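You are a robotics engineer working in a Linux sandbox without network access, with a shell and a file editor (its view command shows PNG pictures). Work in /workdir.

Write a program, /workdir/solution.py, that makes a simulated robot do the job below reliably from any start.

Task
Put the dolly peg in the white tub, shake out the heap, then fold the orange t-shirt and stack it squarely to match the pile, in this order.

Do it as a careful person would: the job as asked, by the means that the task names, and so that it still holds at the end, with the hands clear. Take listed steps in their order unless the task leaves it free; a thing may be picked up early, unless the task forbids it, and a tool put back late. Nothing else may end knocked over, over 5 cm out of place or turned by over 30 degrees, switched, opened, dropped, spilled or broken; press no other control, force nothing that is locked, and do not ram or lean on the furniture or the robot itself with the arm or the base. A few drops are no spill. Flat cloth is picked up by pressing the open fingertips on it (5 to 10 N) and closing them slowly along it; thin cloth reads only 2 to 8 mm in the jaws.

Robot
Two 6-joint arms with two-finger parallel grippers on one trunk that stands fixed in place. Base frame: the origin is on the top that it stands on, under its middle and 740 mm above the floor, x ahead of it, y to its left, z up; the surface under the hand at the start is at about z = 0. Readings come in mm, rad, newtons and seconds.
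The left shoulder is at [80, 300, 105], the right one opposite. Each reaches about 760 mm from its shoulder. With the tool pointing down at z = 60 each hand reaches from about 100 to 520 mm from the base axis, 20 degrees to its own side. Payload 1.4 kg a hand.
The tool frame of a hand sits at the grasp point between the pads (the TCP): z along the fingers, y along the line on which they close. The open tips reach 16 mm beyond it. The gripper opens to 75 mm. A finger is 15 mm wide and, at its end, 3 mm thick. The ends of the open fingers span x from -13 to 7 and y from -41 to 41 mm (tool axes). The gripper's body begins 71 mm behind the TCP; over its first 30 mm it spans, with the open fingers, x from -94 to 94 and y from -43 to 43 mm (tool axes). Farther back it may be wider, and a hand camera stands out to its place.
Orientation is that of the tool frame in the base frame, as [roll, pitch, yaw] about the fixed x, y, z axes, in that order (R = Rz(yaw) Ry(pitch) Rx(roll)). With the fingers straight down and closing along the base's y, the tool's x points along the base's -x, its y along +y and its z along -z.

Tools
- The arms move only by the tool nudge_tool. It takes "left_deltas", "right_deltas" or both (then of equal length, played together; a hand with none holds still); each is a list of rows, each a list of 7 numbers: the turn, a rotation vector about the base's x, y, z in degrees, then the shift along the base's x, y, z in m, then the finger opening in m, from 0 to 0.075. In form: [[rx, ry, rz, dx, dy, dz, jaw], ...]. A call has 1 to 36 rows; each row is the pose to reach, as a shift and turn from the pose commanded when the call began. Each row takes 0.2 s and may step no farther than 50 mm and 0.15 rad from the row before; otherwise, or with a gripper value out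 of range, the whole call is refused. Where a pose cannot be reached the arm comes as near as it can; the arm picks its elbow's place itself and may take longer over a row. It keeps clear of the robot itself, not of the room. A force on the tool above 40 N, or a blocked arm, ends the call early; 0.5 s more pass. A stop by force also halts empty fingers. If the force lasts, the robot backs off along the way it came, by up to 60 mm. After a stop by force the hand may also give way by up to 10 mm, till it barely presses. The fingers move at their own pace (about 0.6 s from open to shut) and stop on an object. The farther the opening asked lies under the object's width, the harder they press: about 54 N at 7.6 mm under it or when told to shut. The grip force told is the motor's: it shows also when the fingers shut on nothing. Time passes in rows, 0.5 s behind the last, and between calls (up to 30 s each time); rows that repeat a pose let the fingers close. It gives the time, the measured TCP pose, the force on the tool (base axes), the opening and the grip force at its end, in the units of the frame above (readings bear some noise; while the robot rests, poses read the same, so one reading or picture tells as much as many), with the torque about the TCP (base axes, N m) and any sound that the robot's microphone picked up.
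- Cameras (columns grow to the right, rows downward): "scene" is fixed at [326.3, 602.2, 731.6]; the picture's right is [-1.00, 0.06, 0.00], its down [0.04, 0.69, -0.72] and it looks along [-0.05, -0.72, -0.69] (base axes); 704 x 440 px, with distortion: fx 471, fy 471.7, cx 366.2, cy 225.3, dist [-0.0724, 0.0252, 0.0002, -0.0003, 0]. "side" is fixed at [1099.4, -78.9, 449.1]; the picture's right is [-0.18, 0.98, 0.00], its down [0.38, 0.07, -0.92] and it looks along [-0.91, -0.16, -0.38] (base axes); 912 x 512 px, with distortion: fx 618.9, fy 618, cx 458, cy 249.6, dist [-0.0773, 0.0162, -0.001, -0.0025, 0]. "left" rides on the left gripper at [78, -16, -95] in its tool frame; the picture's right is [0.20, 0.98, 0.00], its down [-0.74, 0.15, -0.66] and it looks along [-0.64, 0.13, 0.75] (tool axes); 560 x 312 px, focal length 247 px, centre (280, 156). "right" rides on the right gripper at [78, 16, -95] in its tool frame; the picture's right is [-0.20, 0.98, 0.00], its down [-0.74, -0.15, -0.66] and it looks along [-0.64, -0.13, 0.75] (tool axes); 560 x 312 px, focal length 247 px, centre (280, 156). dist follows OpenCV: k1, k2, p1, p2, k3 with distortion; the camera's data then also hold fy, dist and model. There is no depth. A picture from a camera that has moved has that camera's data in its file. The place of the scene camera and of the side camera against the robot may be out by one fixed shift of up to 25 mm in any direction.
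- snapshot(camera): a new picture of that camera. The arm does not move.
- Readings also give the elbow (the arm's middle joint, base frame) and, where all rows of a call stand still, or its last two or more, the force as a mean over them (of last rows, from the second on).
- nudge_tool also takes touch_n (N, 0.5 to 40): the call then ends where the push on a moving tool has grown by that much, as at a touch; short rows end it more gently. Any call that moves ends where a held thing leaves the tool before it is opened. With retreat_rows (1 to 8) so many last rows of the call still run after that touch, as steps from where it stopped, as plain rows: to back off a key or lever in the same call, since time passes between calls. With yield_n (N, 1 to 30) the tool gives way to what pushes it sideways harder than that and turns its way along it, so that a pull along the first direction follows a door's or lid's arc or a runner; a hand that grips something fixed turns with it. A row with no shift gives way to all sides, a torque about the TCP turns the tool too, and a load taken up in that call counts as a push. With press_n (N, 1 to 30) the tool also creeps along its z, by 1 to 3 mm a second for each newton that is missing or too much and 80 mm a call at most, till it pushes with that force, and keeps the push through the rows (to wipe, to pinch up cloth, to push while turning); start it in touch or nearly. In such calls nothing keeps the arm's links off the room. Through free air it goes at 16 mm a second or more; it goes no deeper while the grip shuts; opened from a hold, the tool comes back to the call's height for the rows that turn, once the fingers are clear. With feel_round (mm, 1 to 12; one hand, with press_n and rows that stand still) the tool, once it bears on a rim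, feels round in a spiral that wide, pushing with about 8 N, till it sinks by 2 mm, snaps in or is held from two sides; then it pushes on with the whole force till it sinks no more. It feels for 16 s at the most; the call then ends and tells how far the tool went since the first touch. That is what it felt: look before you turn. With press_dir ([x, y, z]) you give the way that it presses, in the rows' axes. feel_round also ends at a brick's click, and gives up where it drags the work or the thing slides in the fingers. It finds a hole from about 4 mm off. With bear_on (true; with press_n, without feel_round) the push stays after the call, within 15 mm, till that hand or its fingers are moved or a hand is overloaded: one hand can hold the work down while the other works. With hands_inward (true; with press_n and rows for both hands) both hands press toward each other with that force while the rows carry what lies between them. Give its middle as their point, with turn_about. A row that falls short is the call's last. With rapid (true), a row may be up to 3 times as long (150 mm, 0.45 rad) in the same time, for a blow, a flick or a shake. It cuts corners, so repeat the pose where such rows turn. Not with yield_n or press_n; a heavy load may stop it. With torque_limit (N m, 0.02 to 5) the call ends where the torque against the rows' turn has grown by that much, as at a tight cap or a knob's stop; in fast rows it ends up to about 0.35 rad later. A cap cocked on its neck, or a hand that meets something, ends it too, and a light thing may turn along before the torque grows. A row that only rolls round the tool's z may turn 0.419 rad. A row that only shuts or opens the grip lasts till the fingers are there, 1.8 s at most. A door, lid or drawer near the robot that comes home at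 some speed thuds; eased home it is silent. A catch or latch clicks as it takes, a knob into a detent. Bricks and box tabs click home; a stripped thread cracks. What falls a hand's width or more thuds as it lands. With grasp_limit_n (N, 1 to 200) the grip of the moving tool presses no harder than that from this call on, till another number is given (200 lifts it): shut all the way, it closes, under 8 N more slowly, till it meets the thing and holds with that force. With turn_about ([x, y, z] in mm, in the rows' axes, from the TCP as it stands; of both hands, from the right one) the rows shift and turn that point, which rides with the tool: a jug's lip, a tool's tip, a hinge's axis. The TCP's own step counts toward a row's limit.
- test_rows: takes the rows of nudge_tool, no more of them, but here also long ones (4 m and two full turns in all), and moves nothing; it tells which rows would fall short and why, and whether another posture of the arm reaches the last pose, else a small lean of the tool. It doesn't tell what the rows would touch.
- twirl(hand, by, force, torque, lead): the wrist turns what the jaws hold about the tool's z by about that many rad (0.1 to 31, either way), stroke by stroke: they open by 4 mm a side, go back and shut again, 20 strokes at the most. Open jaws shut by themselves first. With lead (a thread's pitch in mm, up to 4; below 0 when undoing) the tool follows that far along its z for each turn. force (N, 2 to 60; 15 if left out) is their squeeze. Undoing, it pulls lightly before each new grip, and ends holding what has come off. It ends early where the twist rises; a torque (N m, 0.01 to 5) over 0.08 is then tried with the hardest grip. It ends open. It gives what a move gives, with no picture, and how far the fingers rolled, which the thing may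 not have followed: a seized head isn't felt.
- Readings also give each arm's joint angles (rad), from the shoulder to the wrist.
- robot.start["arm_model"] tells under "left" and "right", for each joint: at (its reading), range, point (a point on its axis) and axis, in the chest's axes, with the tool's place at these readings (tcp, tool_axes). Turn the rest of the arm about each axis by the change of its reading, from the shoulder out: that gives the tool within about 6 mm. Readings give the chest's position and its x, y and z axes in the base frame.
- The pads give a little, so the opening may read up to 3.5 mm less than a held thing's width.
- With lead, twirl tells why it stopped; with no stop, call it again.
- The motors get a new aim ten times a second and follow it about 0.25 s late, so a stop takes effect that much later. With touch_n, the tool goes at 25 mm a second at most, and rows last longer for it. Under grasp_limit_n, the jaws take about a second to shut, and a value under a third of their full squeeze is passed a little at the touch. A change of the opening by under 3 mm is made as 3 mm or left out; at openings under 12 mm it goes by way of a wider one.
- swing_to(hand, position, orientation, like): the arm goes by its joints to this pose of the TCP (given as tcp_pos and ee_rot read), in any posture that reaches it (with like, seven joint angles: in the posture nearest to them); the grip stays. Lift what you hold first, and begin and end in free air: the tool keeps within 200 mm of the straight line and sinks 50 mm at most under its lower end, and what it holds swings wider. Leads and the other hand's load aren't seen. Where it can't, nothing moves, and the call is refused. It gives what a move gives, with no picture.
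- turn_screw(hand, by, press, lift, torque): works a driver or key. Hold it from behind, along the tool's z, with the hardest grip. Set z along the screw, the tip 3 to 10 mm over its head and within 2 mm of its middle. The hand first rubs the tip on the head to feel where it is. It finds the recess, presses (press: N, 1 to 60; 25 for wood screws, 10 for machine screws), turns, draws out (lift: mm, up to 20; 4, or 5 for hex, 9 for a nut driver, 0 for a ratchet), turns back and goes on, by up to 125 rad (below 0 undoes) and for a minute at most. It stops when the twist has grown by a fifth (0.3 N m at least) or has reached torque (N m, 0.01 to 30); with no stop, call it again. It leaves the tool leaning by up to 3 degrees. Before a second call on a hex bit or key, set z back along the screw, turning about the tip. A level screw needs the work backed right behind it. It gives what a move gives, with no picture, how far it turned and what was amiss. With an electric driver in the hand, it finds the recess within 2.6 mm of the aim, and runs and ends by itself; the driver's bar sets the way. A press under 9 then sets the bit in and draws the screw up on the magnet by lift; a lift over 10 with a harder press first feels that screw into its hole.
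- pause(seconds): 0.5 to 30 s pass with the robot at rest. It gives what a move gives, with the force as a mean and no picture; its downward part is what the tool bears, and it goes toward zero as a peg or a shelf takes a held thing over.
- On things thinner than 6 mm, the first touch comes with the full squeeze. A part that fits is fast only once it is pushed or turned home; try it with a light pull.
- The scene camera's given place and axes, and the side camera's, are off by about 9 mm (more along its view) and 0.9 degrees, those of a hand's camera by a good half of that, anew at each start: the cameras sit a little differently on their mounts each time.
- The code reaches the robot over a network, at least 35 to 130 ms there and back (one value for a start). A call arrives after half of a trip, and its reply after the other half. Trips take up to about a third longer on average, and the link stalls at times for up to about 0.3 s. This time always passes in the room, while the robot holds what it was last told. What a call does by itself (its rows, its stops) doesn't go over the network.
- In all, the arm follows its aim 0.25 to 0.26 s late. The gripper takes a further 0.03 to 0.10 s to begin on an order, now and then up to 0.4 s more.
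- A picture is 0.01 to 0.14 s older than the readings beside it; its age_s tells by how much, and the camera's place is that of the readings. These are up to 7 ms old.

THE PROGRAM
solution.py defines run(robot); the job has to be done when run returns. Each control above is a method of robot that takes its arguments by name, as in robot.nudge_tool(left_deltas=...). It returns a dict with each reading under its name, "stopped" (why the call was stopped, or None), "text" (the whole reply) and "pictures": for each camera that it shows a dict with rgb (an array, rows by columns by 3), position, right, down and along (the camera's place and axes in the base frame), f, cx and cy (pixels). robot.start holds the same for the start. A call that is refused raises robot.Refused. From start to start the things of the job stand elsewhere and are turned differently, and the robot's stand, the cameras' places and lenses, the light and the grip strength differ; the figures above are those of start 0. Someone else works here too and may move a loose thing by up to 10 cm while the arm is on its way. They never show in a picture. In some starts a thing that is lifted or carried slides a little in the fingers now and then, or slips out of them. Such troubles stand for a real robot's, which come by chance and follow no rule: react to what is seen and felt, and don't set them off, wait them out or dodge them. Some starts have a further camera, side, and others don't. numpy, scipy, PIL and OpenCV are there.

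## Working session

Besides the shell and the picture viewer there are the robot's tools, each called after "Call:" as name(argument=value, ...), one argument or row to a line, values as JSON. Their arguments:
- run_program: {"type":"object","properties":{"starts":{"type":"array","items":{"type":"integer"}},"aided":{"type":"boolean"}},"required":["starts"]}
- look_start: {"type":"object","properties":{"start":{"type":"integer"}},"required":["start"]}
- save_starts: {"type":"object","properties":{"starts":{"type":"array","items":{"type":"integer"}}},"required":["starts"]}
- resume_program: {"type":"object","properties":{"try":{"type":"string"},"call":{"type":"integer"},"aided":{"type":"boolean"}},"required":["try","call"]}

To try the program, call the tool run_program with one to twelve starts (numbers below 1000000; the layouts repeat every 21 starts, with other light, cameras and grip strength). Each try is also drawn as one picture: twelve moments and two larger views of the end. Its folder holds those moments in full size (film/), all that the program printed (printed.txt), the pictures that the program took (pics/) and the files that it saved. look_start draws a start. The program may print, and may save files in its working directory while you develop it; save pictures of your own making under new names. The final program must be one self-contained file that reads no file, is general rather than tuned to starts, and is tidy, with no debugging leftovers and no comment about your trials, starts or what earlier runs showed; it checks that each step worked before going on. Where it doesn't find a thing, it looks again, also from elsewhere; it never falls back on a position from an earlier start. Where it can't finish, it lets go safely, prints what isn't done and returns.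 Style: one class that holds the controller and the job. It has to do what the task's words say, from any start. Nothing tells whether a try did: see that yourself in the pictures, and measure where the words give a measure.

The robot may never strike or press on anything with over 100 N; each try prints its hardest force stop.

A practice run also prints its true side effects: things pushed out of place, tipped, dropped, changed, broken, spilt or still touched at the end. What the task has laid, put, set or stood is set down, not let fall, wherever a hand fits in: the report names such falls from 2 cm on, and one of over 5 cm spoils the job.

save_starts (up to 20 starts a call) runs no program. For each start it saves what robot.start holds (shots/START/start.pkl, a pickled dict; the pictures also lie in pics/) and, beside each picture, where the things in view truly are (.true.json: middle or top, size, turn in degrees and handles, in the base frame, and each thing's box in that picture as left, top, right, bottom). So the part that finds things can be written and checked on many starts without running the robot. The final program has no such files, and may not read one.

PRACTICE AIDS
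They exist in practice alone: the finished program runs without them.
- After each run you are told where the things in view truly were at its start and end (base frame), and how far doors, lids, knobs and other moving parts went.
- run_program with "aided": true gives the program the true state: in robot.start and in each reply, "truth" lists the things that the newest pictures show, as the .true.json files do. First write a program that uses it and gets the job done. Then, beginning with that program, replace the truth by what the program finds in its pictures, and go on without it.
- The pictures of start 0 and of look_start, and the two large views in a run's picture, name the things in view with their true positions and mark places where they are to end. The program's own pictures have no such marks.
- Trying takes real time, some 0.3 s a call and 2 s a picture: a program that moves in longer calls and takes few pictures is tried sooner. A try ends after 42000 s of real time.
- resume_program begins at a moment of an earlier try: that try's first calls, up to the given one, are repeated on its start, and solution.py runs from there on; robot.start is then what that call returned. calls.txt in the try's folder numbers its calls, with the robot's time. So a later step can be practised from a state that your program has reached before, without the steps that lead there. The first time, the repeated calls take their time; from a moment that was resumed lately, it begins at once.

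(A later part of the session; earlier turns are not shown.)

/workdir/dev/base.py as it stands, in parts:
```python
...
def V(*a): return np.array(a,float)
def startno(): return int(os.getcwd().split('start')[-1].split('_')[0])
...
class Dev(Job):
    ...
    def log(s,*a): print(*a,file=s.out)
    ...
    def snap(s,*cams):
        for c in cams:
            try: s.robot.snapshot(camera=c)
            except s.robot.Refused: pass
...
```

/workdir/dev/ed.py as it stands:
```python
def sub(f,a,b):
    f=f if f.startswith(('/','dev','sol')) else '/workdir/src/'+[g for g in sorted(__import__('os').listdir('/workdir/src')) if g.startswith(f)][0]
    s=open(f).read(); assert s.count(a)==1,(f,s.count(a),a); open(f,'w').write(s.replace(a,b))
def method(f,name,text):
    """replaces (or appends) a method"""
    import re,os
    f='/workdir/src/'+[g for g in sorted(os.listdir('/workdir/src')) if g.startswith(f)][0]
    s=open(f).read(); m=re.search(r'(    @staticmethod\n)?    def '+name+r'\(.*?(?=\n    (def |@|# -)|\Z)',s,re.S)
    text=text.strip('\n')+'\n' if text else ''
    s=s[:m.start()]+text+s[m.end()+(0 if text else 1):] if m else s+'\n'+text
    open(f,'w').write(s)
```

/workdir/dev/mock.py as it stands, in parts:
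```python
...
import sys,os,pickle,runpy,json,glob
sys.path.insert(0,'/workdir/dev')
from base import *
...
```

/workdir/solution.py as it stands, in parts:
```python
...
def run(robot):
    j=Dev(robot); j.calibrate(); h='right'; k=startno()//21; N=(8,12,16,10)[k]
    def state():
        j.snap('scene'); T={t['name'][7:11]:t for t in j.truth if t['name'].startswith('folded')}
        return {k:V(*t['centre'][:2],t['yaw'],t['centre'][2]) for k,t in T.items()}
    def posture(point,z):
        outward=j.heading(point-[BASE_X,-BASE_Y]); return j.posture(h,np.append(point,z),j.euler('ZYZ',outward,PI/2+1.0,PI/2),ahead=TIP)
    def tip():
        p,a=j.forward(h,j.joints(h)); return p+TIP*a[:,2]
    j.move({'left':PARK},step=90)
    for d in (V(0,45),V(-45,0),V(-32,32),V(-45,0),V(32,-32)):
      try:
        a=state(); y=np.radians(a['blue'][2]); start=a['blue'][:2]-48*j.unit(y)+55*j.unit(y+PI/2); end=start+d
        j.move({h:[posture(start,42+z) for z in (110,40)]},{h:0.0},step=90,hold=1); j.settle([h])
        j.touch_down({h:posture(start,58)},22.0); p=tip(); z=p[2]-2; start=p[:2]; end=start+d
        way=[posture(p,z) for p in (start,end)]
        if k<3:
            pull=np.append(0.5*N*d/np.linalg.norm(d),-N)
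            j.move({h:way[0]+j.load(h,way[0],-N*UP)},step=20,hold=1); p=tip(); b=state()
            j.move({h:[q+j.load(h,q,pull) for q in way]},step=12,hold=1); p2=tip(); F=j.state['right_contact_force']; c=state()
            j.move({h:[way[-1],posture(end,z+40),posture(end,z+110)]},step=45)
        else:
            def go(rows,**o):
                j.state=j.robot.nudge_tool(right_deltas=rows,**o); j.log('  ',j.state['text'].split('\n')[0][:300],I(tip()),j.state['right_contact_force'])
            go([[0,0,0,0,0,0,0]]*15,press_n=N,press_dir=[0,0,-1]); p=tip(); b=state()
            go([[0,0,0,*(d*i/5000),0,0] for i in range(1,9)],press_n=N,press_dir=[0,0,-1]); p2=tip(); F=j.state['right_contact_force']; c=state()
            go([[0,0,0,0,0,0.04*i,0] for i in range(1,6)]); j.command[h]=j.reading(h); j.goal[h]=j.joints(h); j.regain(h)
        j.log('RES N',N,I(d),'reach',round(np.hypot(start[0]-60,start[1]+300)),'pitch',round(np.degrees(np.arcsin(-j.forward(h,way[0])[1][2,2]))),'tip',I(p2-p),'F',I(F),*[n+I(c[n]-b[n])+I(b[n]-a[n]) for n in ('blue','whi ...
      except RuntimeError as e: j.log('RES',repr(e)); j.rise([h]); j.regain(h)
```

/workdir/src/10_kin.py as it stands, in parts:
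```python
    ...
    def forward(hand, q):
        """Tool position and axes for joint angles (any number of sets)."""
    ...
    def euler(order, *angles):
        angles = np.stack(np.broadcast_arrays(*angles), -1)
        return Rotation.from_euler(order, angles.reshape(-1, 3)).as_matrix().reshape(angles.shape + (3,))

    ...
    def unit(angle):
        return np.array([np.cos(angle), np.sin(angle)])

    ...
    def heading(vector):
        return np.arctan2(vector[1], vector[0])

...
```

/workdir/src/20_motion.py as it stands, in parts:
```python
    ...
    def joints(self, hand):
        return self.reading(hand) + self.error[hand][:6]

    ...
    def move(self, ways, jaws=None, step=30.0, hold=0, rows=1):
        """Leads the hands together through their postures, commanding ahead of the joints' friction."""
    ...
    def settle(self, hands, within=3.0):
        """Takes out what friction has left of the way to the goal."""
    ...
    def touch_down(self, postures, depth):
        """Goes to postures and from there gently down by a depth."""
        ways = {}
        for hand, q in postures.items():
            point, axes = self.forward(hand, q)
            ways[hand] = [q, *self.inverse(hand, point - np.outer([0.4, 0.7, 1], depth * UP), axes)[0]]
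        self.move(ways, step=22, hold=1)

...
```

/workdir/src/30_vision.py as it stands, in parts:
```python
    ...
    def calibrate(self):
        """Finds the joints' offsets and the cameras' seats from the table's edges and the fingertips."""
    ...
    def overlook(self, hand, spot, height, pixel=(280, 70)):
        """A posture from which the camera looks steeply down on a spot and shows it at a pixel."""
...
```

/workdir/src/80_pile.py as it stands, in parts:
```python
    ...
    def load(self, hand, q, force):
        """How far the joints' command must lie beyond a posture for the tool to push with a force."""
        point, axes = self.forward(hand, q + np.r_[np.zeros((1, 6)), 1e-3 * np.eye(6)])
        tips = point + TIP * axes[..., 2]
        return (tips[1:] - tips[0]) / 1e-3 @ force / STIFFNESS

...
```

Call:
run_program(
  starts=[0,21,42,63,2,23,44,65,9,30,51,72],
  aided=true,
)

```text
start 0: the program crashed; ended at 20 s after 24 calls; force stops 0; side effects: none; picture: runs/028_start0/film.png
truly, at the start (base frame, mm): dolly peg middle [442.0, -236.0, 9.0], turned -20.0 degrees; dolly tub top [552.0, -265.0, 4.0], turned -1.0 degrees; orange t-shirt middle [254.0, -203.0, 32.0], its own corners (two of the hem, then the upper outer ends) [[250.0, -124.0, 1.0], [259.0, -196.0, 1.0], [156.0, -252.0, 1.0], [331.0, -148.0, 1.0]], the middle of its top edge [232.0, -287.0, 5.0], 21% lying open; white tub middle [552.0, -265.0, 23.0], turned -1.0 degrees; folded blue t-shirt middle [807.0, -180.0, 31.0], turned -5.0 degrees; folded white t-shirt middle [819.0, -182.0, 10.0], turned -7.0 degrees
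truly, at the end (base frame, mm): dolly peg middle [442.0, -236.0, 9.0], turned -20.0 degrees; dolly tub top [552.0, -265.0, 4.0], turned -1.0 degrees; orange t-shirt middle [254.0, -203.0, 32.0], its own corners (two of the hem, then the upper outer ends) [[250.0, -124.0, 1.0], [259.0, -196.0, 1.0], [156.0, -252.0, 1.0], [331.0, -148.0, 1.0]], the middle of its top edge [232.0, -287.0, 5.0], 21% lying open; white tub middle [552.0, -265.0, 23.0], turned -1.0 degrees
Traceback (most recent call last):
  File "solution.py", line 15, in run
    a=state(); y=np.radians(a['blue'][2]); start=a['blue'][:2]-48*j.unit(y)+55*j.unit(y+PI/2); end=start+d
                            ~^^^^^^^^
KeyError: 'blue'

start 21: the program crashed; ended at 22 s after 24 calls; force stops 0; side effects: none; picture: runs/028_start21/film.png
truly, at the start (base frame, mm): dolly peg middle [442.0, -236.0, 9.0], turned -20.0 degrees; dolly tub top [552.0, -265.0, 4.0], turned -1.0 degrees; orange t-shirt middle [254.0, -203.0, 32.0], its own corners (two of the hem, then the upper outer ends) [[250.0, -124.0, 1.0], [259.0, -196.0, 1.0], [156.0, -252.0, 1.0], [331.0, -148.0, 1.0]], the middle of its top edge [232.0, -287.0, 5.0], 21% lying open; white tub middle [552.0, -265.0, 23.0], turned -1.0 degrees; folded blue t-shirt middle [807.0, -180.0, 31.0], turned -5.0 degrees; folded white t-shirt middle [819.0, -182.0, 10.0], turned -7.0 degrees
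truly, at the end (base frame, mm): dolly peg middle [442.0, -236.0, 9.0], turned -20.0 degrees; dolly tub top [552.0, -265.0, 4.0], turned -1.0 degrees; orange t-shirt middle [254.0, -203.0, 32.0], its own corners (two of the hem, then the upper outer ends) [[250.0, -124.0, 1.0], [259.0, -196.0, 1.0], [156.0, -252.0, 1.0], [331.0, -148.0, 1.0]], the middle of its top edge [232.0, -287.0, 5.0], 21% lying open; white tub middle [552.0, -265.0, 23.0], turned -1.0 degrees
Traceback (most recent call last):
  File "solution.py", line 15, in run
    a=state(); y=np.radians(a['blue'][2]); start=a['blue'][:2]-48*j.unit(y)+55*j.unit(y+PI/2); end=start+d
                            ~^^^^^^^^
KeyError: 'blue'

start 42: the program crashed; ended at 22 s after 24 calls; force stops 0; side effects: none; picture: runs/028_start42/film.png
truly, at the start (base frame, mm): dolly peg middle [442.0, -236.0, 9.0], turned -20.0 degrees; dolly tub top [552.0, -265.0, 4.0], turned -1.0 degrees; orange t-shirt middle [254.0, -203.0, 32.0], its own corners (two of the hem, then the upper outer ends) [[250.0, -124.0, 1.0], [259.0, -196.0, 1.0], [156.0, -252.0, 1.0], [331.0, -148.0, 1.0]], the middle of its top edge [232.0, -287.0, 5.0], 21% lying open; white tub middle [552.0, -265.0, 23.0], turned -1.0 degrees; folded blue t-shirt middle [807.0, -180.0, 31.0], turned -5.0 degrees; folded white t-shirt middle [819.0, -182.0, 10.0], turned -7.0 degrees
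truly, at the end (base frame, mm): dolly peg middle [442.0, -236.0, 9.0], turned -20.0 degrees; dolly tub top [552.0, -265.0, 4.0], turned -1.0 degrees; orange t-shirt middle [254.0, -203.0, 32.0], its own corners (two of the hem, then the upper outer ends) [[250.0, -124.0, 1.0], [259.0, -196.0, 1.0], [156.0, -252.0, 1.0], [331.0, -148.0, 1.0]], the middle of its top edge [232.0, -287.0, 5.0], 21% lying open; white tub middle [552.0, -265.0, 23.0], turned -1.0 degrees
Traceback (most recent call last):
  File "solution.py", line 15, in run
    a=state(); y=np.radians(a['blue'][2]); start=a['blue'][:2]-48*j.unit(y)+55*j.unit(y+PI/2); end=start+d
                            ~^^^^^^^^
KeyError: 'blue'

start 63: the program crashed; ended at 20 s after 24 calls; force stops 0; side effects: none; picture: runs/028_start63/film.png
truly, at the start (base frame, mm): dolly peg middle [442.0, -236.0, 9.0], turned -20.0 degrees; dolly tub top [552.0, -265.0, 4.0], turned -1.0 degrees; orange t-shirt middle [254.0, -203.0, 32.0], its own corners (two of the hem, then the upper outer ends) [[250.0, -124.0, 1.0], [259.0, -196.0, 1.0], [156.0, -252.0, 1.0], [331.0, -148.0, 1.0]], the middle of its top edge [232.0, -287.0, 5.0], 21% lying open; white tub middle [552.0, -265.0, 23.0], turned -1.0 degrees; green glass wedge middle [167.0, 312.0, -183.0], turned 96.0 degrees; slab glass board middle [97.0, 228.0, -196.0], turned 180.0 degrees; folded blue t-shirt middle [807.0, -180.0, 31.0], turned -5.0 degrees; folded white t-shirt middle [819.0, -182.0, 10.0], turned -7.0 degrees
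truly, at the end (base frame, mm): dolly peg middle [442.0, -236.0, 9.0], turned -20.0 degrees; dolly tub top [552.0, -265.0, 4.0], turned -1.0 degrees; orange t-shirt middle [254.0, -203.0, 32.0], its own corners (two of the hem, then the upper outer ends) [[250.0, -124.0, 1.0], [259.0, -196.0, 1.0], [156.0, -252.0, 1.0], [331.0, -148.0, 1.0]], the middle of its top edge [232.0, -287.0, 5.0], 21% lying open; white tub middle [552.0, -265.0, 23.0], turned -1.0 degrees
Traceback (most recent call last):
  File "solution.py", line 15, in run
    a=state(); y=np.radians(a['blue'][2]); start=a['blue'][:2]-48*j.unit(y)+55*j.unit(y+PI/2); end=start+d
                            ~^^^^^^^^
KeyError: 'blue'

start 2: the program crashed; ended at 20 s after 24 calls; force stops 0; side effects: none; picture: runs/028_start2/film.png
truly, at the start (base frame, mm): dolly peg middle [447.0, -257.0, 9.0], turned -1.0 degrees; dolly tub top [536.0, -271.0, 4.0], turned 1.0 degrees; orange t-shirt middle [254.0, -203.0, 32.0], its own corners (two of the hem, then the upper outer ends) [[250.0, -124.0, 1.0], [259.0, -196.0, 1.0], [156.0, -252.0, 1.0], [331.0, -148.0, 1.0]], the middle of its top edge [232.0, -287.0, 5.0], 21% lying open; white tub middle [536.0, -271.0, 23.0], turned 1.0 degrees; folded blue t-shirt middle [763.0, -242.0, 31.0], turned 20.0 degrees; folded white t-shirt middle [769.0, -239.0, 10.0], turned 17.0 degrees
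truly, at the end (base frame, mm): dolly peg middle [447.0, -257.0, 9.0], turned -1.0 degrees; dolly tub top [536.0, -271.0, 4.0], turned 1.0 degrees; orange t-shirt middle [254.0, -203.0, 32.0], its own corners (two of the hem, then the upper outer ends) [[250.0, -124.0, 1.0], [259.0, -196.0, 1.0], [156.0, -252.0, 1.0], [331.0, -148.0, 1.0]], the middle of its top edge [232.0, -287.0, 5.0], 21% lying open; white tub middle [536.0, -271.0, 23.0], turned 1.0 degrees
Traceback (most recent call last):
  File "solution.py", line 15, in run
    a=state(); y=np.radians(a['blue'][2]); start=a['blue'][:2]-48*j.unit(y)+55*j.unit(y+PI/2); end=start+d
                            ~^^^^^^^^
KeyError: 'blue'

start 23: the program crashed; ended at 21 s after 24 calls; force stops 0; side effects: none; picture: runs/028_start23/film.png
truly, at the start (base frame, mm): dolly peg middle [447.0, -257.0, 9.0], turned -1.0 degrees; dolly tub top [536.0, -271.0, 4.0], turned 1.0 degrees; orange t-shirt middle [254.0, -203.0, 32.0], its own corners (two of the hem, then the upper outer ends) [[250.0, -124.0, 1.0], [259.0, -196.0, 1.0], [156.0, -252.0, 1.0], [331.0, -148.0, 1.0]], the middle of its top edge [232.0, -287.0, 5.0], 21% lying open; white tub middle [536.0, -271.0, 23.0], turned 1.0 degrees; folded blue t-shirt middle [763.0, -242.0, 31.0], turned 20.0 degrees; folded white t-shirt middle [769.0, -239.0, 10.0], turned 17.0 degrees
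truly, at the end (base frame, mm): dolly peg middle [447.0, -257.0, 9.0], turned -1.0 degrees; dolly tub top [536.0, -271.0, 4.0], turned 1.0 degrees; orange t-shirt middle [254.0, -203.0, 32.0], its own corners (two of the hem, then the upper outer ends) [[250.0, -124.0, 1.0], [259.0, -196.0, 1.0], [156.0, -252.0, 1.0], [331.0, -148.0, 1.0]], the middle of its top edge [232.0, -287.0, 5.0], 21% lying open; white tub middle [536.0, -271.0, 23.0], turned 1.0 degrees
Traceback (most recent call last):
  File "solution.py", line 15, in run
    a=state(); y=np.radians(a['blue'][2]); start=a['blue'][:2]-48*j.unit(y)+55*j.unit(y+PI/2); end=start+d
                            ~^^^^^^^^
KeyError: 'blue'

start 44: the program crashed; ended at 21 s after 24 calls; force stops 0; side effects: none; picture: runs/028_start44/film.png
truly, at the start (base frame, mm): dolly peg middle [447.0, -257.0, 9.0], turned -1.0 degrees; dolly tub top [536.0, -271.0, 4.0], turned 1.0 degrees; orange t-shirt middle [254.0, -203.0, 32.0], its own corners (two of the hem, then the upper outer ends) [[250.0, -124.0, 1.0], [259.0, -196.0, 1.0], [156.0, -252.0, 1.0], [331.0, -148.0, 1.0]], the middle of its top edge [232.0, -287.0, 5.0], 21% lying open; white tub middle [536.0, -271.0, 23.0], turned 1.0 degrees; folded blue t-shirt middle [763.0, -242.0, 31.0], turned 20.0 degrees; folded white t-shirt middle [769.0, -239.0, 10.0], turned 17.0 degrees
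truly, at the end (base frame, mm): dolly peg middle [447.0, -257.0, 9.0], turned -1.0 degrees; dolly tub top [536.0, -271.0, 4.0], turned 1.0 degrees; orange t-shirt middle [254.0, -203.0, 32.0], its own corners (two of the hem, then the upper outer ends) [[250.0, -124.0, 1.0], [259.0, -196.0, 1.0], [156.0, -252.0, 1.0], [331.0, -148.0, 1.0]], the middle of its top edge [232.0, -287.0, 5.0], 21% lying open; white tub middle [536.0, -271.0, 23.0], turned 1.0 degrees
Traceback (most recent call last):
  File "solution.py", line 15, in run
    a=state(); y=np.radians(a['blue'][2]); start=a['blue'][:2]-48*j.unit(y)+55*j.unit(y+PI/2); end=start+d
                            ~^^^^^^^^
KeyError: 'blue'

start 65: the program crashed; ended at 22 s after 24 calls; force stops 0; side effects: none; picture: runs/028_start65/film.png
truly, at the start (base frame, mm): dolly peg middle [447.0, -257.0, 9.0], turned -1.0 degrees; dolly tub top [536.0, -271.0, 4.0], turned 1.0 degrees; orange t-shirt middle [254.0, -203.0, 32.0], its own corners (two of the hem, then the upper outer ends) [[250.0, -124.0, 1.0], [259.0, -196.0, 1.0], [156.0, -252.0, 1.0], [331.0, -148.0, 1.0]], the middle of its top edge [232.0, -287.0, 5.0], 21% lying open; white tub middle [536.0, -271.0, 23.0], turned 1.0 degrees; folded blue t-shirt middle [763.0, -242.0, 31.0], turned 20.0 degrees; folded white t-shirt middle [769.0, -239.0, 10.0], turned 17.0 degrees
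truly, at the end (base frame, mm): dolly peg middle [447.0, -257.0, 9.0], turned -1.0 degrees; dolly tub top [536.0, -271.0, 4.0], turned 1.0 degrees; orange t-shirt middle [254.0, -203.0, 32.0], its own corners (two of the hem, then the upper outer ends) [[250.0, -124.0, 1.0], [259.0, -196.0, 1.0], [156.0, -252.0, 1.0], [331.0, -148.0, 1.0]], the middle of its top edge [232.0, -287.0, 5.0], 21% lying open; white tub middle [536.0, -271.0, 23.0], turned 1.0 degrees
Traceback (most recent call last):
  File "solution.py", line 15, in run
    a=state(); y=np.radians(a['blue'][2]); start=a['blue'][:2]-48*j.unit(y)+55*j.unit(y+PI/2); end=start+d
                            ~^^^^^^^^
KeyError: 'blue'

start 9: the program crashed; ended at 20 s after 24 calls; force stops 0; side effects: none; picture: runs/028_start9/film.png
truly, at the start (base frame, mm): dolly peg middle [439.0, -282.0, 9.0], turned 26.0 degrees; dolly tub top [551.0, -314.0, 4.0], turned -8.0 degrees; orange t-shirt middle [236.0, -197.0, 32.0], its own corners (two of the hem, then the upper outer ends) [[240.0, -276.0, 1.0], [231.0, -204.0, 1.0], [334.0, -148.0, 1.0], [159.0, -252.0, 1.0]], the middle of its top edge [258.0, -113.0, 5.0], 21% lying open; white tub middle [551.0, -314.0, 23.0], turned -8.0 degrees; fretwork board middle [527.0, 228.0, -190.0], turned 180.0 degrees; folded blue t-shirt middle [774.0, -156.0, 31.0], turned -19.0 degrees; folded white t-shirt middle [779.0, -161.0, 10.0], turned -22.0 degrees
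truly, at the end (base frame, mm): dolly peg middle [439.0, -282.0, 9.0], turned 26.0 degrees; dolly tub top [551.0, -314.0, 4.0], turned -8.0 degrees; orange t-shirt middle [236.0, -197.0, 32.0], its own corners (two of the hem, then the upper outer ends) [[240.0, -276.0, 1.0], [231.0, -204.0, 1.0], [334.0, -148.0, 1.0], [159.0, -252.0, 1.0]], the middle of its top edge [258.0, -113.0, 5.0], 21% lying open; white tub middle [551.0, -314.0, 23.0], turned -8.0 degrees
Traceback (most recent call last):
  File "solution.py", line 15, in run
    a=state(); y=np.radians(a['blue'][2]); start=a['blue'][:2]-48*j.unit(y)+55*j.unit(y+PI/2); end=start+d
                            ~^^^^^^^^
KeyError: 'blue'

start 30: the program crashed; ended at 21 s after 24 calls; force stops 0; side effects: none; picture: runs/028_start30/film.png
truly, at the start (base frame, mm): dolly peg middle [439.0, -282.0, 9.0], turned 26.0 degrees; dolly tub top [551.0, -314.0, 4.0], turned -8.0 degrees; orange t-shirt middle [236.0, -197.0, 32.0], its own corners (two of the hem, then the upper outer ends) [[240.0, -276.0, 1.0], [231.0, -204.0, 1.0], [334.0, -148.0, 1.0], [159.0, -252.0, 1.0]], the middle of its top edge [258.0, -113.0, 5.0], 21% lying open; white tub middle [551.0, -314.0, 23.0], turned -8.0 degrees; beige planet arm middle [526.0, -163.0, -142.0], turned -180.0 degrees; folded blue t-shirt middle [774.0, -156.0, 31.0], turned -19.0 degrees; folded white t-shirt middle [779.0, -161.0, 10.0], turned -22.0 degrees; planet arm board middle [520.0, -50.0, -192.0], turned 180.0 degrees
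truly, at the end (base frame, mm): dolly peg middle [439.0, -282.0, 9.0], turned 26.0 degrees; dolly tub top [551.0, -314.0, 4.0], turned -8.0 degrees; orange t-shirt middle [236.0, -197.0, 32.0], its own corners (two of the hem, then the upper outer ends) [[240.0, -276.0, 1.0], [231.0, -204.0, 1.0], [334.0, -148.0, 1.0], [159.0, -252.0, 1.0]], the middle of its top edge [258.0, -113.0, 5.0], 21% lying open; white tub middle [551.0, -314.0, 23.0], turned -8.0 degrees
Traceback (most recent call last):
  File "solution.py", line 15, in run
    a=state(); y=np.radians(a['blue'][2]); start=a['blue'][:2]-48*j.unit(y)+55*j.unit(y+PI/2); end=start+d
                            ~^^^^^^^^
KeyError: 'blue'

start 51: the program crashed; ended at 22 s after 24 calls; force stops 0; side effects: none; picture: runs/028_start51/film.png
truly, at the start (base frame, mm): dolly peg middle [439.0, -282.0, 9.0], turned 26.0 degrees; dolly tub top [551.0, -314.0, 4.0], turned -8.0 degrees; orange t-shirt middle [236.0, -197.0, 32.0], its own corners (two of the hem, then the upper outer ends) [[240.0, -276.0, 1.0], [231.0, -204.0, 1.0], [334.0, -148.0, 1.0], [159.0, -252.0, 1.0]], the middle of its top edge [258.0, -113.0, 5.0], 21% lying open; white tub middle [551.0, -314.0, 23.0], turned -8.0 degrees; folded blue t-shirt middle [774.0, -156.0, 31.0], turned -19.0 degrees; folded white t-shirt middle [779.0, -161.0, 10.0], turned -22.0 degrees
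truly, at the end (base frame, mm): dolly peg middle [439.0, -282.0, 9.0], turned 26.0 degrees; dolly tub top [551.0, -314.0, 4.0], turned -8.0 degrees; orange t-shirt middle [236.0, -197.0, 32.0], its own corners (two of the hem, then the upper outer ends) [[240.0, -276.0, 1.0], [231.0, -204.0, 1.0], [334.0, -148.0, 1.0], [159.0, -252.0, 1.0]], the middle of its top edge [258.0, -113.0, 5.0], 21% lying open; white tub middle [551.0, -314.0, 23.0], turned -8.0 degrees
Traceback (most recent call last):
  File "solution.py", line 15, in run
    a=state(); y=np.radians(a['blue'][2]); start=a['blue'][:2]-48*j.unit(y)+55*j.unit(y+PI/2); end=start+d
                            ~^^^^^^^^
KeyError: 'blue'

start 72: the program crashed; ended at 20 s after 24 calls; force stops 0; side effects: none; picture: runs/028_start72/film.png
truly, at the start (base frame, mm): dolly peg middle [439.0, -282.0, 9.0], turned 26.0 degrees; dolly tub top [551.0, -314.0, 4.0], turned -8.0 degrees; orange t-shirt middle [236.0, -197.0, 32.0], its own corners (two of the hem, then the upper outer ends) [[240.0, -276.0, 1.0], [231.0, -204.0, 1.0], [334.0, -148.0, 1.0], [159.0, -252.0, 1.0]], the middle of its top edge [258.0, -113.0, 5.0], 21% lying open; white tub middle [551.0, -314.0, 23.0], turned -8.0 degrees; brass thumb nut middle [446.0, 336.0, -185.0], turned -180.0 degrees; brass thumb nut middle [500.0, 336.0, -185.0], turned -180.0 degrees; brass thumb nut middle [554.0, 336.0, -185.0], turned -180.0 degrees; fretwork board middle [527.0, 228.0, -190.0], turned 180.0 degrees; brass thumb nut middle [608.0, 336.0, -185.0], turned -180.0 degrees; folded blue t-shirt middle [774.0, -156.0, 31.0], turned -19.0 degrees; folded white t-shirt middle [779.0, -161.0, 10.0], turned -22.0 degrees
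truly, at the end (base frame, mm): dolly peg middle [439.0, -282.0, 9.0], turned 26.0 degrees; dolly tub top [551.0, -314.0, 4.0], turned -8.0 degrees; orange t-shirt middle [236.0, -197.0, 32.0], its own corners (two of the hem, then the upper outer ends) [[240.0, -276.0, 1.0], [231.0, -204.0, 1.0], [334.0, -148.0, 1.0], [159.0, -252.0, 1.0]], the middle of its top edge [258.0, -113.0, 5.0], 21% lying open; white tub middle [551.0, -314.0, 23.0], turned -8.0 degrees
Traceback (most recent call last):
  File "solution.py", line 15, in run
    a=state(); y=np.radians(a['blue'][2]); start=a['blue'][:2]-48*j.unit(y)+55*j.unit(y+PI/2); end=start+d
                            ~^^^^^^^^
KeyError: 'blue'
```

```bash
cd /workdir; for k in 0 21 42 63 2 23 44 65 9 30 51 72; do echo == $k; grep -E "RES|stopped" runs/028_start$k/log.txt | grep -v "^\[" | cut -c1-150; done
```

```text
== 0
== 21
== 42
== 63
== 2
== 23
== 44
== 65
== 9
== 30
== 51
== 72
```

```bash
cd /workdir; python3 - <<'E'
import sys; sys.path.insert(0,'/workdir/dev')
from ed import *
sub('solution.py',"""        j.snap('scene'); T={t['name'][7:11]:t for t in j.truth if t['name'].startswith('folded')}
""","""        T={}
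        for cam in ('right','left','side','scene'):
            if len(T)<2: j.truth=[]; j.snap(cam); T.update({t['name'][7:11]:t for t in j.truth if t['name'].startswith('folded')})
""")
sub('solution.py',"    j.move({'left':PARK},step=90)\n","    j.move({'left':j.overlook('left',V(760,-200),330,(160,110))},step=90)\n")
sub('solution.py',"except RuntimeError as e","except Exception as e")
E
cd /tmp; python3 /workdir/dev/mock.py 0 2>&1 | tail -3; cat /tmp/mock_start0/log.txt | grep RES
```

```text
low right (757,-203,-69) -52
low right (771,-175,-13) -4
mock ok 0 66 s
RES N 8 (0,45) reach 726 pitch 39 tip (-5,93,7) F (0,0,0) blue(0,0,0,0)(0,0,0,0) whit(0,0,0,0)(0,0,0,0)
RES N 8 (-45,0) reach 726 pitch 39 tip (-65,6,21) F (0,0,0) blue(0,0,0,0)(0,0,0,0) whit(0,0,0,0)(0,0,0,0)
RES N 8 (-32,32) reach 726 pitch 39 tip (-52,71,23) F (0,0,0) blue(0,0,0,0)(0,0,0,0) whit(0,0,0,0)(0,0,0,0)
RES N 8 (-45,0) reach 726 pitch 39 tip (-65,6,21) F (0,0,0) blue(0,0,0,0)(0,0,0,0) whit(0,0,0,0)(0,0,0,0)
RES N 8 (32,-32) reach 726 pitch 39 tip (54,-61,3) F (0,0,0) blue(0,0,0,0)(0,0,0,0) whit(0,0,0,0)(0,0,0,0)
```

Call:
run_program(
  starts=[0,21,42,63,2,23,44,65],
  aided=true,
)

```text
start 0: the program ran to its end; ended at 71 s after 67 calls; force stops 0; side effects: tee pile was pushed out of place; tee pile was pushed out of place; picture: runs/029_start0/film.png
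truly, at the start (base frame, mm): dolly peg middle [442.0, -236.0, 9.0], turned -20.0 degrees; dolly tub top [552.0, -265.0, 4.0], turned -1.0 degrees; orange t-shirt middle [254.0, -203.0, 32.0], its own corners (two of the hem, then the upper outer ends) [[250.0, -124.0, 1.0], [259.0, -196.0, 1.0], [156.0, -252.0, 1.0], [331.0, -148.0, 1.0]], the middle of its top edge [232.0, -287.0, 5.0], 21% lying open; white tub middle [552.0, -265.0, 23.0], turned -1.0 degrees; folded blue t-shirt middle [807.0, -180.0, 31.0], turned -5.0 degrees; folded white t-shirt middle [819.0, -182.0, 10.0], turned -7.0 degrees
truly, at the end (base frame, mm): dolly peg middle [442.0, -236.0, 9.0], turned -20.0 degrees; dolly tub top [552.0, -266.0, 4.0], turned -1.0 degrees; orange t-shirt middle [254.0, -203.0, 32.0], its own corners (two of the hem, then the upper outer ends) [[250.0, -124.0, 1.0], [259.0, -196.0, 1.0], [156.0, -252.0, 1.0], [331.0, -148.0, 1.0]], the middle of its top edge [232.0, -287.0, 5.0], 21% lying open; folded blue t-shirt middle [755.0, -217.0, 27.0], turned -8.0 degrees; folded white t-shirt middle [868.0, -211.0, 10.0], turned -3.0 degrees; white tub middle [552.0, -266.0, 23.0], turned -1.0 degrees

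start 21: the program ran to its end; ended at 86 s after 68 calls; force stops 2, the hardest at 48 N; side effects: tee pile was pushed out of place; picture: runs/029_start21/film.png
truly, at the start (base frame, mm): dolly peg middle [442.0, -236.0, 9.0], turned -20.0 degrees; dolly tub top [552.0, -265.0, 4.0], turned -1.0 degrees; orange t-shirt middle [254.0, -203.0, 32.0], its own corners (two of the hem, then the upper outer ends) [[250.0, -124.0, 1.0], [259.0, -196.0, 1.0], [156.0, -252.0, 1.0], [331.0, -148.0, 1.0]], the middle of its top edge [232.0, -287.0, 5.0], 21% lying open; white tub middle [552.0, -265.0, 23.0], turned -1.0 degrees; folded blue t-shirt middle [807.0, -180.0, 31.0], turned -5.0 degrees; folded white t-shirt middle [819.0, -182.0, 10.0], turned -7.0 degrees
truly, at the end (base frame, mm): dolly peg middle [442.0, -236.0, 9.0], turned -20.0 degrees; dolly tub top [552.0, -265.0, 4.0], turned -1.0 degrees; orange t-shirt middle [254.0, -203.0, 32.0], its own corners (two of the hem, then the upper outer ends) [[250.0, -124.0, 1.0], [259.0, -196.0, 1.0], [156.0, -252.0, 1.0], [331.0, -148.0, 1.0]], the middle of its top edge [232.0, -287.0, 5.0], 21% lying open; folded blue t-shirt middle [788.0, -173.0, 31.0], turned -29.0 degrees; folded white t-shirt middle [876.0, -212.0, 10.0], turned -11.0 degrees; white tub middle [552.0, -265.0, 23.0], turned -1.0 degrees

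start 42: the program crashed; ended at 23 s after 23 calls; force stops 0; side effects: none; picture: runs/029_start42/film.png
truly, at the start (base frame, mm): dolly peg middle [442.0, -236.0, 9.0], turned -20.0 degrees; dolly tub top [552.0, -265.0, 4.0], turned -1.0 degrees; orange t-shirt middle [254.0, -203.0, 32.0], its own corners (two of the hem, then the upper outer ends) [[250.0, -124.0, 1.0], [259.0, -196.0, 1.0], [156.0, -252.0, 1.0], [331.0, -148.0, 1.0]], the middle of its top edge [232.0, -287.0, 5.0], 21% lying open; white tub middle [552.0, -265.0, 23.0], turned -1.0 degrees; folded blue t-shirt middle [807.0, -180.0, 31.0], turned -5.0 degrees; folded white t-shirt middle [819.0, -182.0, 10.0], turned -7.0 degrees
truly, at the end (base frame, mm): dolly peg middle [442.0, -236.0, 9.0], turned -20.0 degrees; dolly tub top [552.0, -265.0, 4.0], turned -1.0 degrees; orange t-shirt middle [254.0, -203.0, 32.0], its own corners (two of the hem, then the upper outer ends) [[250.0, -124.0, 1.0], [259.0, -196.0, 1.0], [156.0, -252.0, 1.0], [331.0, -148.0, 1.0]], the middle of its top edge [232.0, -287.0, 5.0], 21% lying open; white tub middle [552.0, -265.0, 23.0], turned -1.0 degrees; folded blue t-shirt middle [807.0, -180.0, 31.0], turned -5.0 degrees; folded white t-shirt middle [819.0, -182.0, 10.0], turned -7.0 degrees
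Traceback (most recent call last):
  File "solution.py", line 14, in run
    j.move({'left':j.overlook('left',V(760,-200),330,(160,110))},step=90)
    ~~~~~~^^^^^^^^^^^^^^^^^^^^^^^^^^^^^^^^^^^^^^^^^^^^^^^^^^^^^^^^^^^^^^^
  File "job", line 280, in move
  File "/workdir/dev/base.py", line 36, in send
    try: Job.send(s,commands,jaws,**o)
         ~~~~~~~~^^^^^^^^^^^^^^^^^^^^^
  File "job", line 253, in send
base.Mishap: a move was cut short

start 63: the program crashed; ended at 21 s after 23 calls; force stops 0; side effects: none; picture: runs/029_start63/film.png
truly, at the start (base frame, mm): dolly peg middle [442.0, -236.0, 9.0], turned -20.0 degrees; dolly tub top [552.0, -265.0, 4.0], turned -1.0 degrees; orange t-shirt middle [254.0, -203.0, 32.0], its own corners (two of the hem, then the upper outer ends) [[250.0, -124.0, 1.0], [259.0, -196.0, 1.0], [156.0, -252.0, 1.0], [331.0, -148.0, 1.0]], the middle of its top edge [232.0, -287.0, 5.0], 21% lying open; white tub middle [552.0, -265.0, 23.0], turned -1.0 degrees; green glass wedge middle [167.0, 312.0, -183.0], turned 96.0 degrees; slab glass board middle [97.0, 228.0, -196.0], turned 180.0 degrees; folded blue t-shirt middle [807.0, -180.0, 31.0], turned -5.0 degrees; folded white t-shirt middle [819.0, -182.0, 10.0], turned -7.0 degrees
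truly, at the end (base frame, mm): dolly peg middle [442.0, -236.0, 9.0], turned -20.0 degrees; dolly tub top [552.0, -265.0, 4.0], turned -1.0 degrees; orange t-shirt middle [254.0, -203.0, 32.0], its own corners (two of the hem, then the upper outer ends) [[250.0, -124.0, 1.0], [259.0, -196.0, 1.0], [156.0, -252.0, 1.0], [331.0, -148.0, 1.0]], the middle of its top edge [232.0, -287.0, 5.0], 21% lying open; white tub middle [552.0, -265.0, 23.0], turned -1.0 degrees; folded blue t-shirt middle [807.0, -180.0, 31.0], turned -5.0 degrees; folded white t-shirt middle [819.0, -182.0, 10.0], turned -7.0 degrees
Traceback (most recent call last):
  File "solution.py", line 14, in run
    j.move({'left':j.overlook('left',V(760,-200),330,(160,110))},step=90)
    ~~~~~~^^^^^^^^^^^^^^^^^^^^^^^^^^^^^^^^^^^^^^^^^^^^^^^^^^^^^^^^^^^^^^^
  File "job", line 280, in move
  File "/workdir/dev/base.py", line 36, in send
    try: Job.send(s,commands,jaws,**o)
         ~~~~~~~~^^^^^^^^^^^^^^^^^^^^^
  File "job", line 253, in send
base.Mishap: a move was cut short

start 2: the program ran to its end; ended at 74 s after 67 calls; force stops 0; side effects: tee pile was pushed out of place; picture: runs/029_start2/film.png
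truly, at the start (base frame, mm): dolly peg middle [447.0, -257.0, 9.0], turned -1.0 degrees; dolly tub top [536.0, -271.0, 4.0], turned 1.0 degrees; orange t-shirt middle [254.0, -203.0, 32.0], its own corners (two of the hem, then the upper outer ends) [[250.0, -124.0, 1.0], [259.0, -196.0, 1.0], [156.0, -252.0, 1.0], [331.0, -148.0, 1.0]], the middle of its top edge [232.0, -287.0, 5.0], 21% lying open; white tub middle [536.0, -271.0, 23.0], turned 1.0 degrees; folded blue t-shirt middle [763.0, -242.0, 31.0], turned 20.0 degrees; folded white t-shirt middle [769.0, -239.0, 10.0], turned 17.0 degrees
truly, at the end (base frame, mm): dolly peg middle [447.0, -257.0, 9.0], turned -1.0 degrees; dolly tub top [530.0, -274.0, 4.0], turned 3.0 degrees; orange t-shirt middle [254.0, -203.0, 32.0], its own corners (two of the hem, then the upper outer ends) [[250.0, -124.0, 1.0], [259.0, -196.0, 1.0], [156.0, -252.0, 1.0], [331.0, -148.0, 1.0]], the middle of its top edge [232.0, -287.0, 5.0], 21% lying open; folded blue t-shirt middle [703.0, -218.0, 31.0], turned 31.0 degrees; folded white t-shirt middle [697.0, -197.0, 10.0], turned 24.0 degrees; white tub middle [530.0, -274.0, 23.0], turned 3.0 degrees

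start 23: the program ran to its end; ended at 81 s after 68 calls; force stops 0; side effects: tee pile was pushed out of place; picture: runs/029_start23/film.png
truly, at the start (base frame, mm): dolly peg middle [447.0, -257.0, 9.0], turned -1.0 degrees; dolly tub top [536.0, -271.0, 4.0], turned 1.0 degrees; orange t-shirt middle [254.0, -203.0, 32.0], its own corners (two of the hem, then the upper outer ends) [[250.0, -124.0, 1.0], [259.0, -196.0, 1.0], [156.0, -252.0, 1.0], [331.0, -148.0, 1.0]], the middle of its top edge [232.0, -287.0, 5.0], 21% lying open; white tub middle [536.0, -271.0, 23.0], turned 1.0 degrees; folded blue t-shirt middle [763.0, -242.0, 31.0], turned 20.0 degrees; folded white t-shirt middle [769.0, -239.0, 10.0], turned 17.0 degrees
truly, at the end (base frame, mm): dolly peg middle [447.0, -257.0, 9.0], turned -1.0 degrees; dolly tub top [536.0, -271.0, 4.0], turned 1.0 degrees; orange t-shirt middle [254.0, -203.0, 32.0], its own corners (two of the hem, then the upper outer ends) [[250.0, -124.0, 1.0], [259.0, -196.0, 1.0], [156.0, -252.0, 1.0], [331.0, -148.0, 1.0]], the middle of its top edge [232.0, -287.0, 5.0], 21% lying open; folded blue t-shirt middle [696.0, -207.0, 31.0], turned 25.0 degrees; folded white t-shirt middle [706.0, -205.0, 10.0], turned 21.0 degrees; white tub middle [536.0, -271.0, 23.0], turned 1.0 degrees

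start 44: the program ran to its end; ended at 83 s after 67 calls; force stops 0; side effects: tee pile was pushed out of place; picture: runs/029_start44/film.png
truly, at the start (base frame, mm): dolly peg middle [447.0, -257.0, 9.0], turned -1.0 degrees; dolly tub top [536.0, -271.0, 4.0], turned 1.0 degrees; orange t-shirt middle [254.0, -203.0, 32.0], its own corners (two of the hem, then the upper outer ends) [[250.0, -124.0, 1.0], [259.0, -196.0, 1.0], [156.0, -252.0, 1.0], [331.0, -148.0, 1.0]], the middle of its top edge [232.0, -287.0, 5.0], 21% lying open; white tub middle [536.0, -271.0, 23.0], turned 1.0 degrees; folded blue t-shirt middle [763.0, -242.0, 31.0], turned 20.0 degrees; folded white t-shirt middle [769.0, -239.0, 10.0], turned 17.0 degrees
truly, at the end (base frame, mm): dolly peg middle [429.0, -265.0, 9.0], turned 13.0 degrees; dolly tub top [507.0, -291.0, 4.0], turned 22.0 degrees; orange t-shirt middle [254.0, -203.0, 32.0], its own corners (two of the hem, then the upper outer ends) [[250.0, -124.0, 1.0], [259.0, -196.0, 1.0], [156.0, -252.0, 1.0], [331.0, -148.0, 1.0]], the middle of its top edge [232.0, -287.0, 5.0], 21% lying open; folded blue t-shirt middle [632.0, -181.0, 31.0], turned 37.0 degrees; folded white t-shirt middle [663.0, -196.0, 10.0], turned 29.0 degrees; white tub middle [507.0, -291.0, 23.0], turned 22.0 degrees

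start 65: the program ran to its end; ended at 88 s after 73 calls; force stops 0; side effects: tee pile was pushed out of place; picture: runs/029_start65/film.png
truly, at the start (base frame, mm): dolly peg middle [447.0, -257.0, 9.0], turned -1.0 degrees; dolly tub top [536.0, -271.0, 4.0], turned 1.0 degrees; orange t-shirt middle [254.0, -203.0, 32.0], its own corners (two of the hem, then the upper outer ends) [[250.0, -124.0, 1.0], [259.0, -196.0, 1.0], [156.0, -252.0, 1.0], [331.0, -148.0, 1.0]], the middle of its top edge [232.0, -287.0, 5.0], 21% lying open; white tub middle [536.0, -271.0, 23.0], turned 1.0 degrees; folded blue t-shirt middle [763.0, -242.0, 31.0], turned 20.0 degrees; folded white t-shirt middle [769.0, -239.0, 10.0], turned 17.0 degrees
truly, at the end (base frame, mm): dolly peg middle [442.0, -259.0, 9.0], turned 6.0 degrees; dolly tub top [506.0, -280.0, 4.0], turned 9.0 degrees; orange t-shirt middle [254.0, -203.0, 32.0], its own corners (two of the hem, then the upper outer ends) [[250.0, -124.0, 1.0], [259.0, -196.0, 1.0], [156.0, -252.0, 1.0], [331.0, -148.0, 1.0]], the middle of its top edge [232.0, -287.0, 5.0], 21% lying open; folded blue t-shirt middle [699.0, -186.0, 31.0], turned 24.0 degrees; folded white t-shirt middle [723.0, -183.0, 10.0], turned 17.0 degrees; white tub middle [506.0, -280.0, 23.0], turned 9.0 degrees
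```

```bash
cd /workdir; for k in 0 21 42 63 2 23 44 65; do echo == $k; grep -E "RES|stopped" runs/029_start$k/log.txt | grep -v "^\[" | cut -c1-150; done
```

```text
== 0
RES N 8 (0,45) reach 728 pitch 37 tip (-21,87,-13) F (-1,0,5) blue(-11,23,2,31)(-1,0,0,-3) whit(0,2,-1,0)(0,0,0,0)
RES N 8 (-45,0) reach 731 pitch 36 tip (-71,9,-35) F (0,-1,4) blue(-91,10,-83,61)(0,0,0,-2) whit(0,1,1,0)(0,0,0,0)
RES N 8 (-32,32) reach 717 pitch 40 tip (-46,48,-16) F (7,0,6) blue(-38,5,-13,13)(0,0,0,-3) whit(2,0,-1,0)(0,0,0,0)
RES N 8 (-45,0) reach 708 pitch 41 tip (-53,-1,-10) F (9,1,6) blue(-40,3,7,-15)(-5,2,1,9) whit(0,0,0,0)(1,-1,0,0)
RES N 8 (32,-32) reach 658 pitch 56 tip (35,-46,0) F (-4,2,6) blue(40,-35,10,0)(-3,2,1,-2) whit(31,-17,7,1)(0,0,0,0)
== 21
     > stopped in row 10 (right hand): the force on the tool passed its limit at 48 N (the readings are from after the stop); the commanded pose is no
RES Mishap('a move was cut short')
     > stopped in row 9 (right hand): the force on the tool passed its limit at 40 N (the readings are from after the stop); the commanded pose is now
RES Mishap('a move was cut short')
RES N 12 (-32,32) reach 735 pitch 35 tip (-38,38,-6) F (8,-2,11) blue(-39,29,-7,-13)(-3,3,2,11) whit(-2,0,0,4)(0,0,0,0)
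RES N 12 (-45,0) reach 715 pitch 42 tip (-71,15,-23) F (5,2,9) blue(-20,5,1,-2)(-2,1,1,-2) whit(-1,0,-1,0)(0,0,0,0)
RES N 12 (32,-32) reach 718 pitch 41 tip (35,-41,0) F (-8,3,10) blue(33,-36,1,0)(-2,0,0,-2) whit(41,-29,5,2)(0,0,0,0)
== 42
     > stopped in row 7 (left hand): the arm was blocked; the commanded pose is now the measured one
== 63
     > stopped in row 7 (left hand): the arm was blocked; the commanded pose is now the measured one
== 2
RES N 8 (0,45) reach 648 pitch 56 tip (-3,55,1) F (-2,-4,6) blue(-8,43,-8,0)(0,0,0,-2) whit(-11,42,-8,0)(0,0,0,0)
RES N 8 (-45,0) reach 656 pitch 54 tip (-45,4,1) F (11,1,7) blue(-42,3,1,-1)(0,0,0,-2) whit(-41,3,1,0)(0,0,0,0)
     > stopped in row 14 (right hand): the arm was blocked (hand on the other arm); the commanded pose is now the measured one
RES Mishap('a move was cut short')
RES N 8 (-45,0) reach 615 pitch 65 tip (-43,-4,-1) F (10,1,9) blue(-34,7,10,1)(2,0,0,-3) whit(-28,8,10,0)(1,0,-1,0)
RES N 8 (32,-32) reach 594 pitch 66 tip (31,-41,-3) F (0,1,6) blue(31,-32,7,-1)(-9,-2,3,-1) whit(16,-12,3,0)(-7,-3,3,0)
== 23
RES N 12 (0,45) reach 647 pitch 56 tip (0,56,2) F (-1,-4,10) blue(0,53,0,0)(0,0,0,-3) whit(0,52,0,0)(0,0,0,0)
RES N 12 (-45,0) reach 657 pitch 55 tip (-42,2,1) F (8,1,11) blue(-44,-2,-4,0)(0,0,0,-3) whit(-46,-3,-4,0)(0,0,0,0)
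RES N 12 (-32,32) reach 618 pitch 64 tip (-23,18,-3) F (16,-5,10) blue(-3,8,-1,1)(0,-1,0,-3) whit(-3,7,-1,0)(0,0,0,0)
RES N 12 (-45,0) reach 618 pitch 65 tip (-39,-18,-3) F (15,-1,12) blue(-29,-11,6,1)(-1,0,0,-3) whit(-25,-11,6,0)(0,0,0,0)
RES N 12 (32,-32) reach 583 pitch 40 tip (29,-32,-4) F (-9,2,8) blue(2,-2,2,-1)(7,-9,2,-2) whit(2,-1,1,0)(9,-10,2,0)
== 44
RES N 16 (0,45) reach 647 pitch 56 tip (-1,56,1) F (-4,-8,14) blue(2,49,0,0)(0,0,0,-3) whit(1,48,0,0)(0,0,0,0)
RES N 16 (-45,0) reach 659 pitch 53 tip (-55,5,0) F (7,0,12) blue(-53,1,-2,0)(-1,0,0,-3) whit(-54,1,-2,0)(0,0,0,0)
RES N 16 (-32,32) reach 610 pitch 66 tip (-80,71,-15) F (1,-1,17) blue(-58,64,15,41)(0,0,0,-3) whit(-16,40,8,0)(1,0,0,0)
RES N 16 (-45,0) reach 627 pitch 56 tip (-80,8,0) F (8,1,10) blue(-80,6,0,0)(-24,-8,5,-2) whit(-79,6,0,0)(-23,-7,4,0)
RES N 16 (32,-32) reach 498 pitch 57 tip (36,-32,2) F (-7,6,14) blue(31,-29,0,0)(-4,0,1,14) whit(31,-28,0,0)(0,0,0,0)
== 65
RES N 10 (0,45) reach 648 pitch 56 tip (11,48,1) F (-9,-4,5) blue(6,35,-9,0)(11,2,-3,-2) whit(4,35,-10,0)(8,1,-2,0)
RES N 10 (-45,0) reach 681 pitch 49 tip (-44,-1,-3) F (7,-1,5) blue(-38,6,9,0)(4,1,-2,-2) whit(-39,6,9,0)(5,0,-1,0)
RES N 10 (-32,32) reach 628 pitch 62 tip (-17,34,1) F (6,-2,7) blue(-19,28,-5,0)(12,0,-4,-2) whit(-19,28,-5,0)(6,0,-5,0)
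RES N 10 (-45,0) reach 609 pitch 56 tip (-27,-6,-1) F (12,1,7) blue(-22,0,5,0)(5,4,-2,-2) whit(-18,0,6,0)(3,3,-3,0)
RES N 10 (32,-32) reach 561 pitch 45 tip (47,-21,-1) F (-7,2,6) blue(40,-22,-3,0)(2,1,0,-2) whit(37,-23,-3,0)(1,0,0,0)
```

```bash
cd /workdir; cat > solution.py <<'E'
import sys; sys.path.insert(0,'/workdir/dev')
from base import *
def run(robot):
    j=Dev(robot); h='right'; k=startno()
    def state():
        T={}
        for cam in ('right','left','side','scene'):
            if len(T)<2: j.truth=[]; j.snap(cam); T.update({t['name'][7:11]:t for t in j.truth if t['name'].startswith('folded')})
        return {k:V(*t['centre'][:2],t['yaw'],t['centre'][2]) for k,t in T.items()}
    def tip():
        p,a=j.forward(h,j.joints(h)); return p+TIP*a[:,2]
    j.calibrate(); j.move({'right':[-0.2,0.3,1.2,1.2,1.57,1.57],'left':[0.2,0.3,1.3,1.0,1.3,0.5]},step=90)
    near=[(N,p,r,dep) for N,p,r,dep in ((9,50,90,60),(9,30,90,60),(9,30,60,60),(9,30,112,60),(9,50,90,30),(5,50,90,60),(5,30,60,60))]
    far=[(9,28,90,50),(9,28,60,50),(9,28,112,50),(14,28,60,50)]
    for N,pitch,roll,dep in near if k in (2,10,13,7) else far:
      def posture(point,z):
        outward=j.heading(point-[BASE_X,-BASE_Y]); return j.posture(h,np.append(point,z),j.euler('ZYZ',outward,PI/2+np.radians(pitch),np.radians(roll)),ahead=TIP)
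      for sign in (-1,1):
       try:
        a=state(); y=np.radians(a['blue'][2]); start=a['blue'][:2]-(94-dep)*j.unit(y)+(15-15*sign)*j.unit(y+PI/2); d=25*sign*j.unit(y+PI/2)
        j.move({h:[posture(start,42+z) for z in (90,40)]},{h:0.0},step=90,hold=1); j.settle([h])
        j.touch_down({h:posture(start,58)},22.0); p=tip(); z=p[2]-2; start=p[:2]; end=start+d
        way=[posture(p,z) for p in (start,end)]; pull=np.append(0.45*N*d/np.linalg.norm(d),-N)
        j.move({h:way[0]+j.load(h,way[0],-N*UP)},step=20,hold=1); p=tip(); b=state()
        j.move({h:[q+j.load(h,q,pull) for q in way]},step=12,hold=1); p2=tip(); F=j.state['right_contact_force']; c=state(); R=j.forward(h,j.joints(h))[1]
        j.move({h:[posture(p2[:2],z),posture(p2[:2],z+40),posture(p2[:2],z+90)]},step=45)
        u=d/25; j.log('RES N',N,'p',round(np.degrees(np.arcsin(-R[2,2]))),'roll',roll,'dep',dep,'r',round(np.hypot(start[0]-60,start[1]+300)),'tip',round((p2-p)[:2]@u),'Fz',round(F[2]),*[f'{n} {(c[n]-b[n])[:2]@u:.0f}/{(c[n]-b[n])[2]:.0f}' for n in ('blue','whit') if n in c and n in b])
       except Exception as e: j.log('RES',repr(e)); return
E
cd /tmp; python3 /workdir/dev/mock.py 0,10 2>&1 | grep -v low| tail -3; cat /tmp/mock_start0/log.txt /tmp/mock_start10/log.txt| grep RES | cut -c1-50
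```

```text
mock ok 0 94 s
mock ok 10 140 s
RES N 9 p 46 roll 90 dep 50 r 722 tip 55 Fz 0 blue
RES N 9 p 47 roll 90 dep 50 r 712 tip 71 Fz 0 blue
RES N 9 p 48 roll 60 dep 50 r 722 tip 61 Fz 0 blue
RES N 9 p 48 roll 60 dep 50 r 713 tip 69 Fz 0 blue
RES N 9 p 51 roll 112 dep 50 r 720 tip 65 Fz 0 blu
RES N 9 p 52 roll 112 dep 50 r 711 tip 61 Fz 0 blu
RES N 14 p 58 roll 60 dep 50 r 722 tip 75 Fz 0 blu
RES N 14 p 57 roll 60 dep 50 r 712 tip 85 Fz 0 blu
RES N 9 p 65 roll 90 dep 60 r 646 tip 56 Fz 0 blue
RES N 9 p 66 roll 90 dep 60 r 645 tip 67 Fz 0 blue
RES N 9 p 49 roll 90 dep 60 r 644 tip 62 Fz 0 blue
RES N 9 p 50 roll 90 dep 60 r 641 tip 66 Fz 0 blue
RES N 9 p 49 roll 60 dep 60 r 644 tip 61 Fz 0 blue
RES N 9 p 49 roll 60 dep 60 r 642 tip 66 Fz 0 blue
RES N 9 p 51 roll 112 dep 60 r 642 tip 62 Fz 0 blu
RES N 9 p 53 roll 112 dep 60 r 641 tip 60 Fz 0 blu
RES N 9 p 65 roll 90 dep 30 r 615 tip 60 Fz 0 blue
RES N 9 p 66 roll 90 dep 30 r 613 tip 65 Fz 0 blue
RES N 5 p 59 roll 90 dep 60 r 646 tip 50 Fz 0 blue
RES N 5 p 60 roll 90 dep 60 r 645 tip 55 Fz 0 blue
RES N 5 p 41 roll 60 dep 60 r 645 tip 50 Fz 0 blue
RES N 5 p 42 roll 60 dep 60 r 642 tip 53 Fz 0 blue
```

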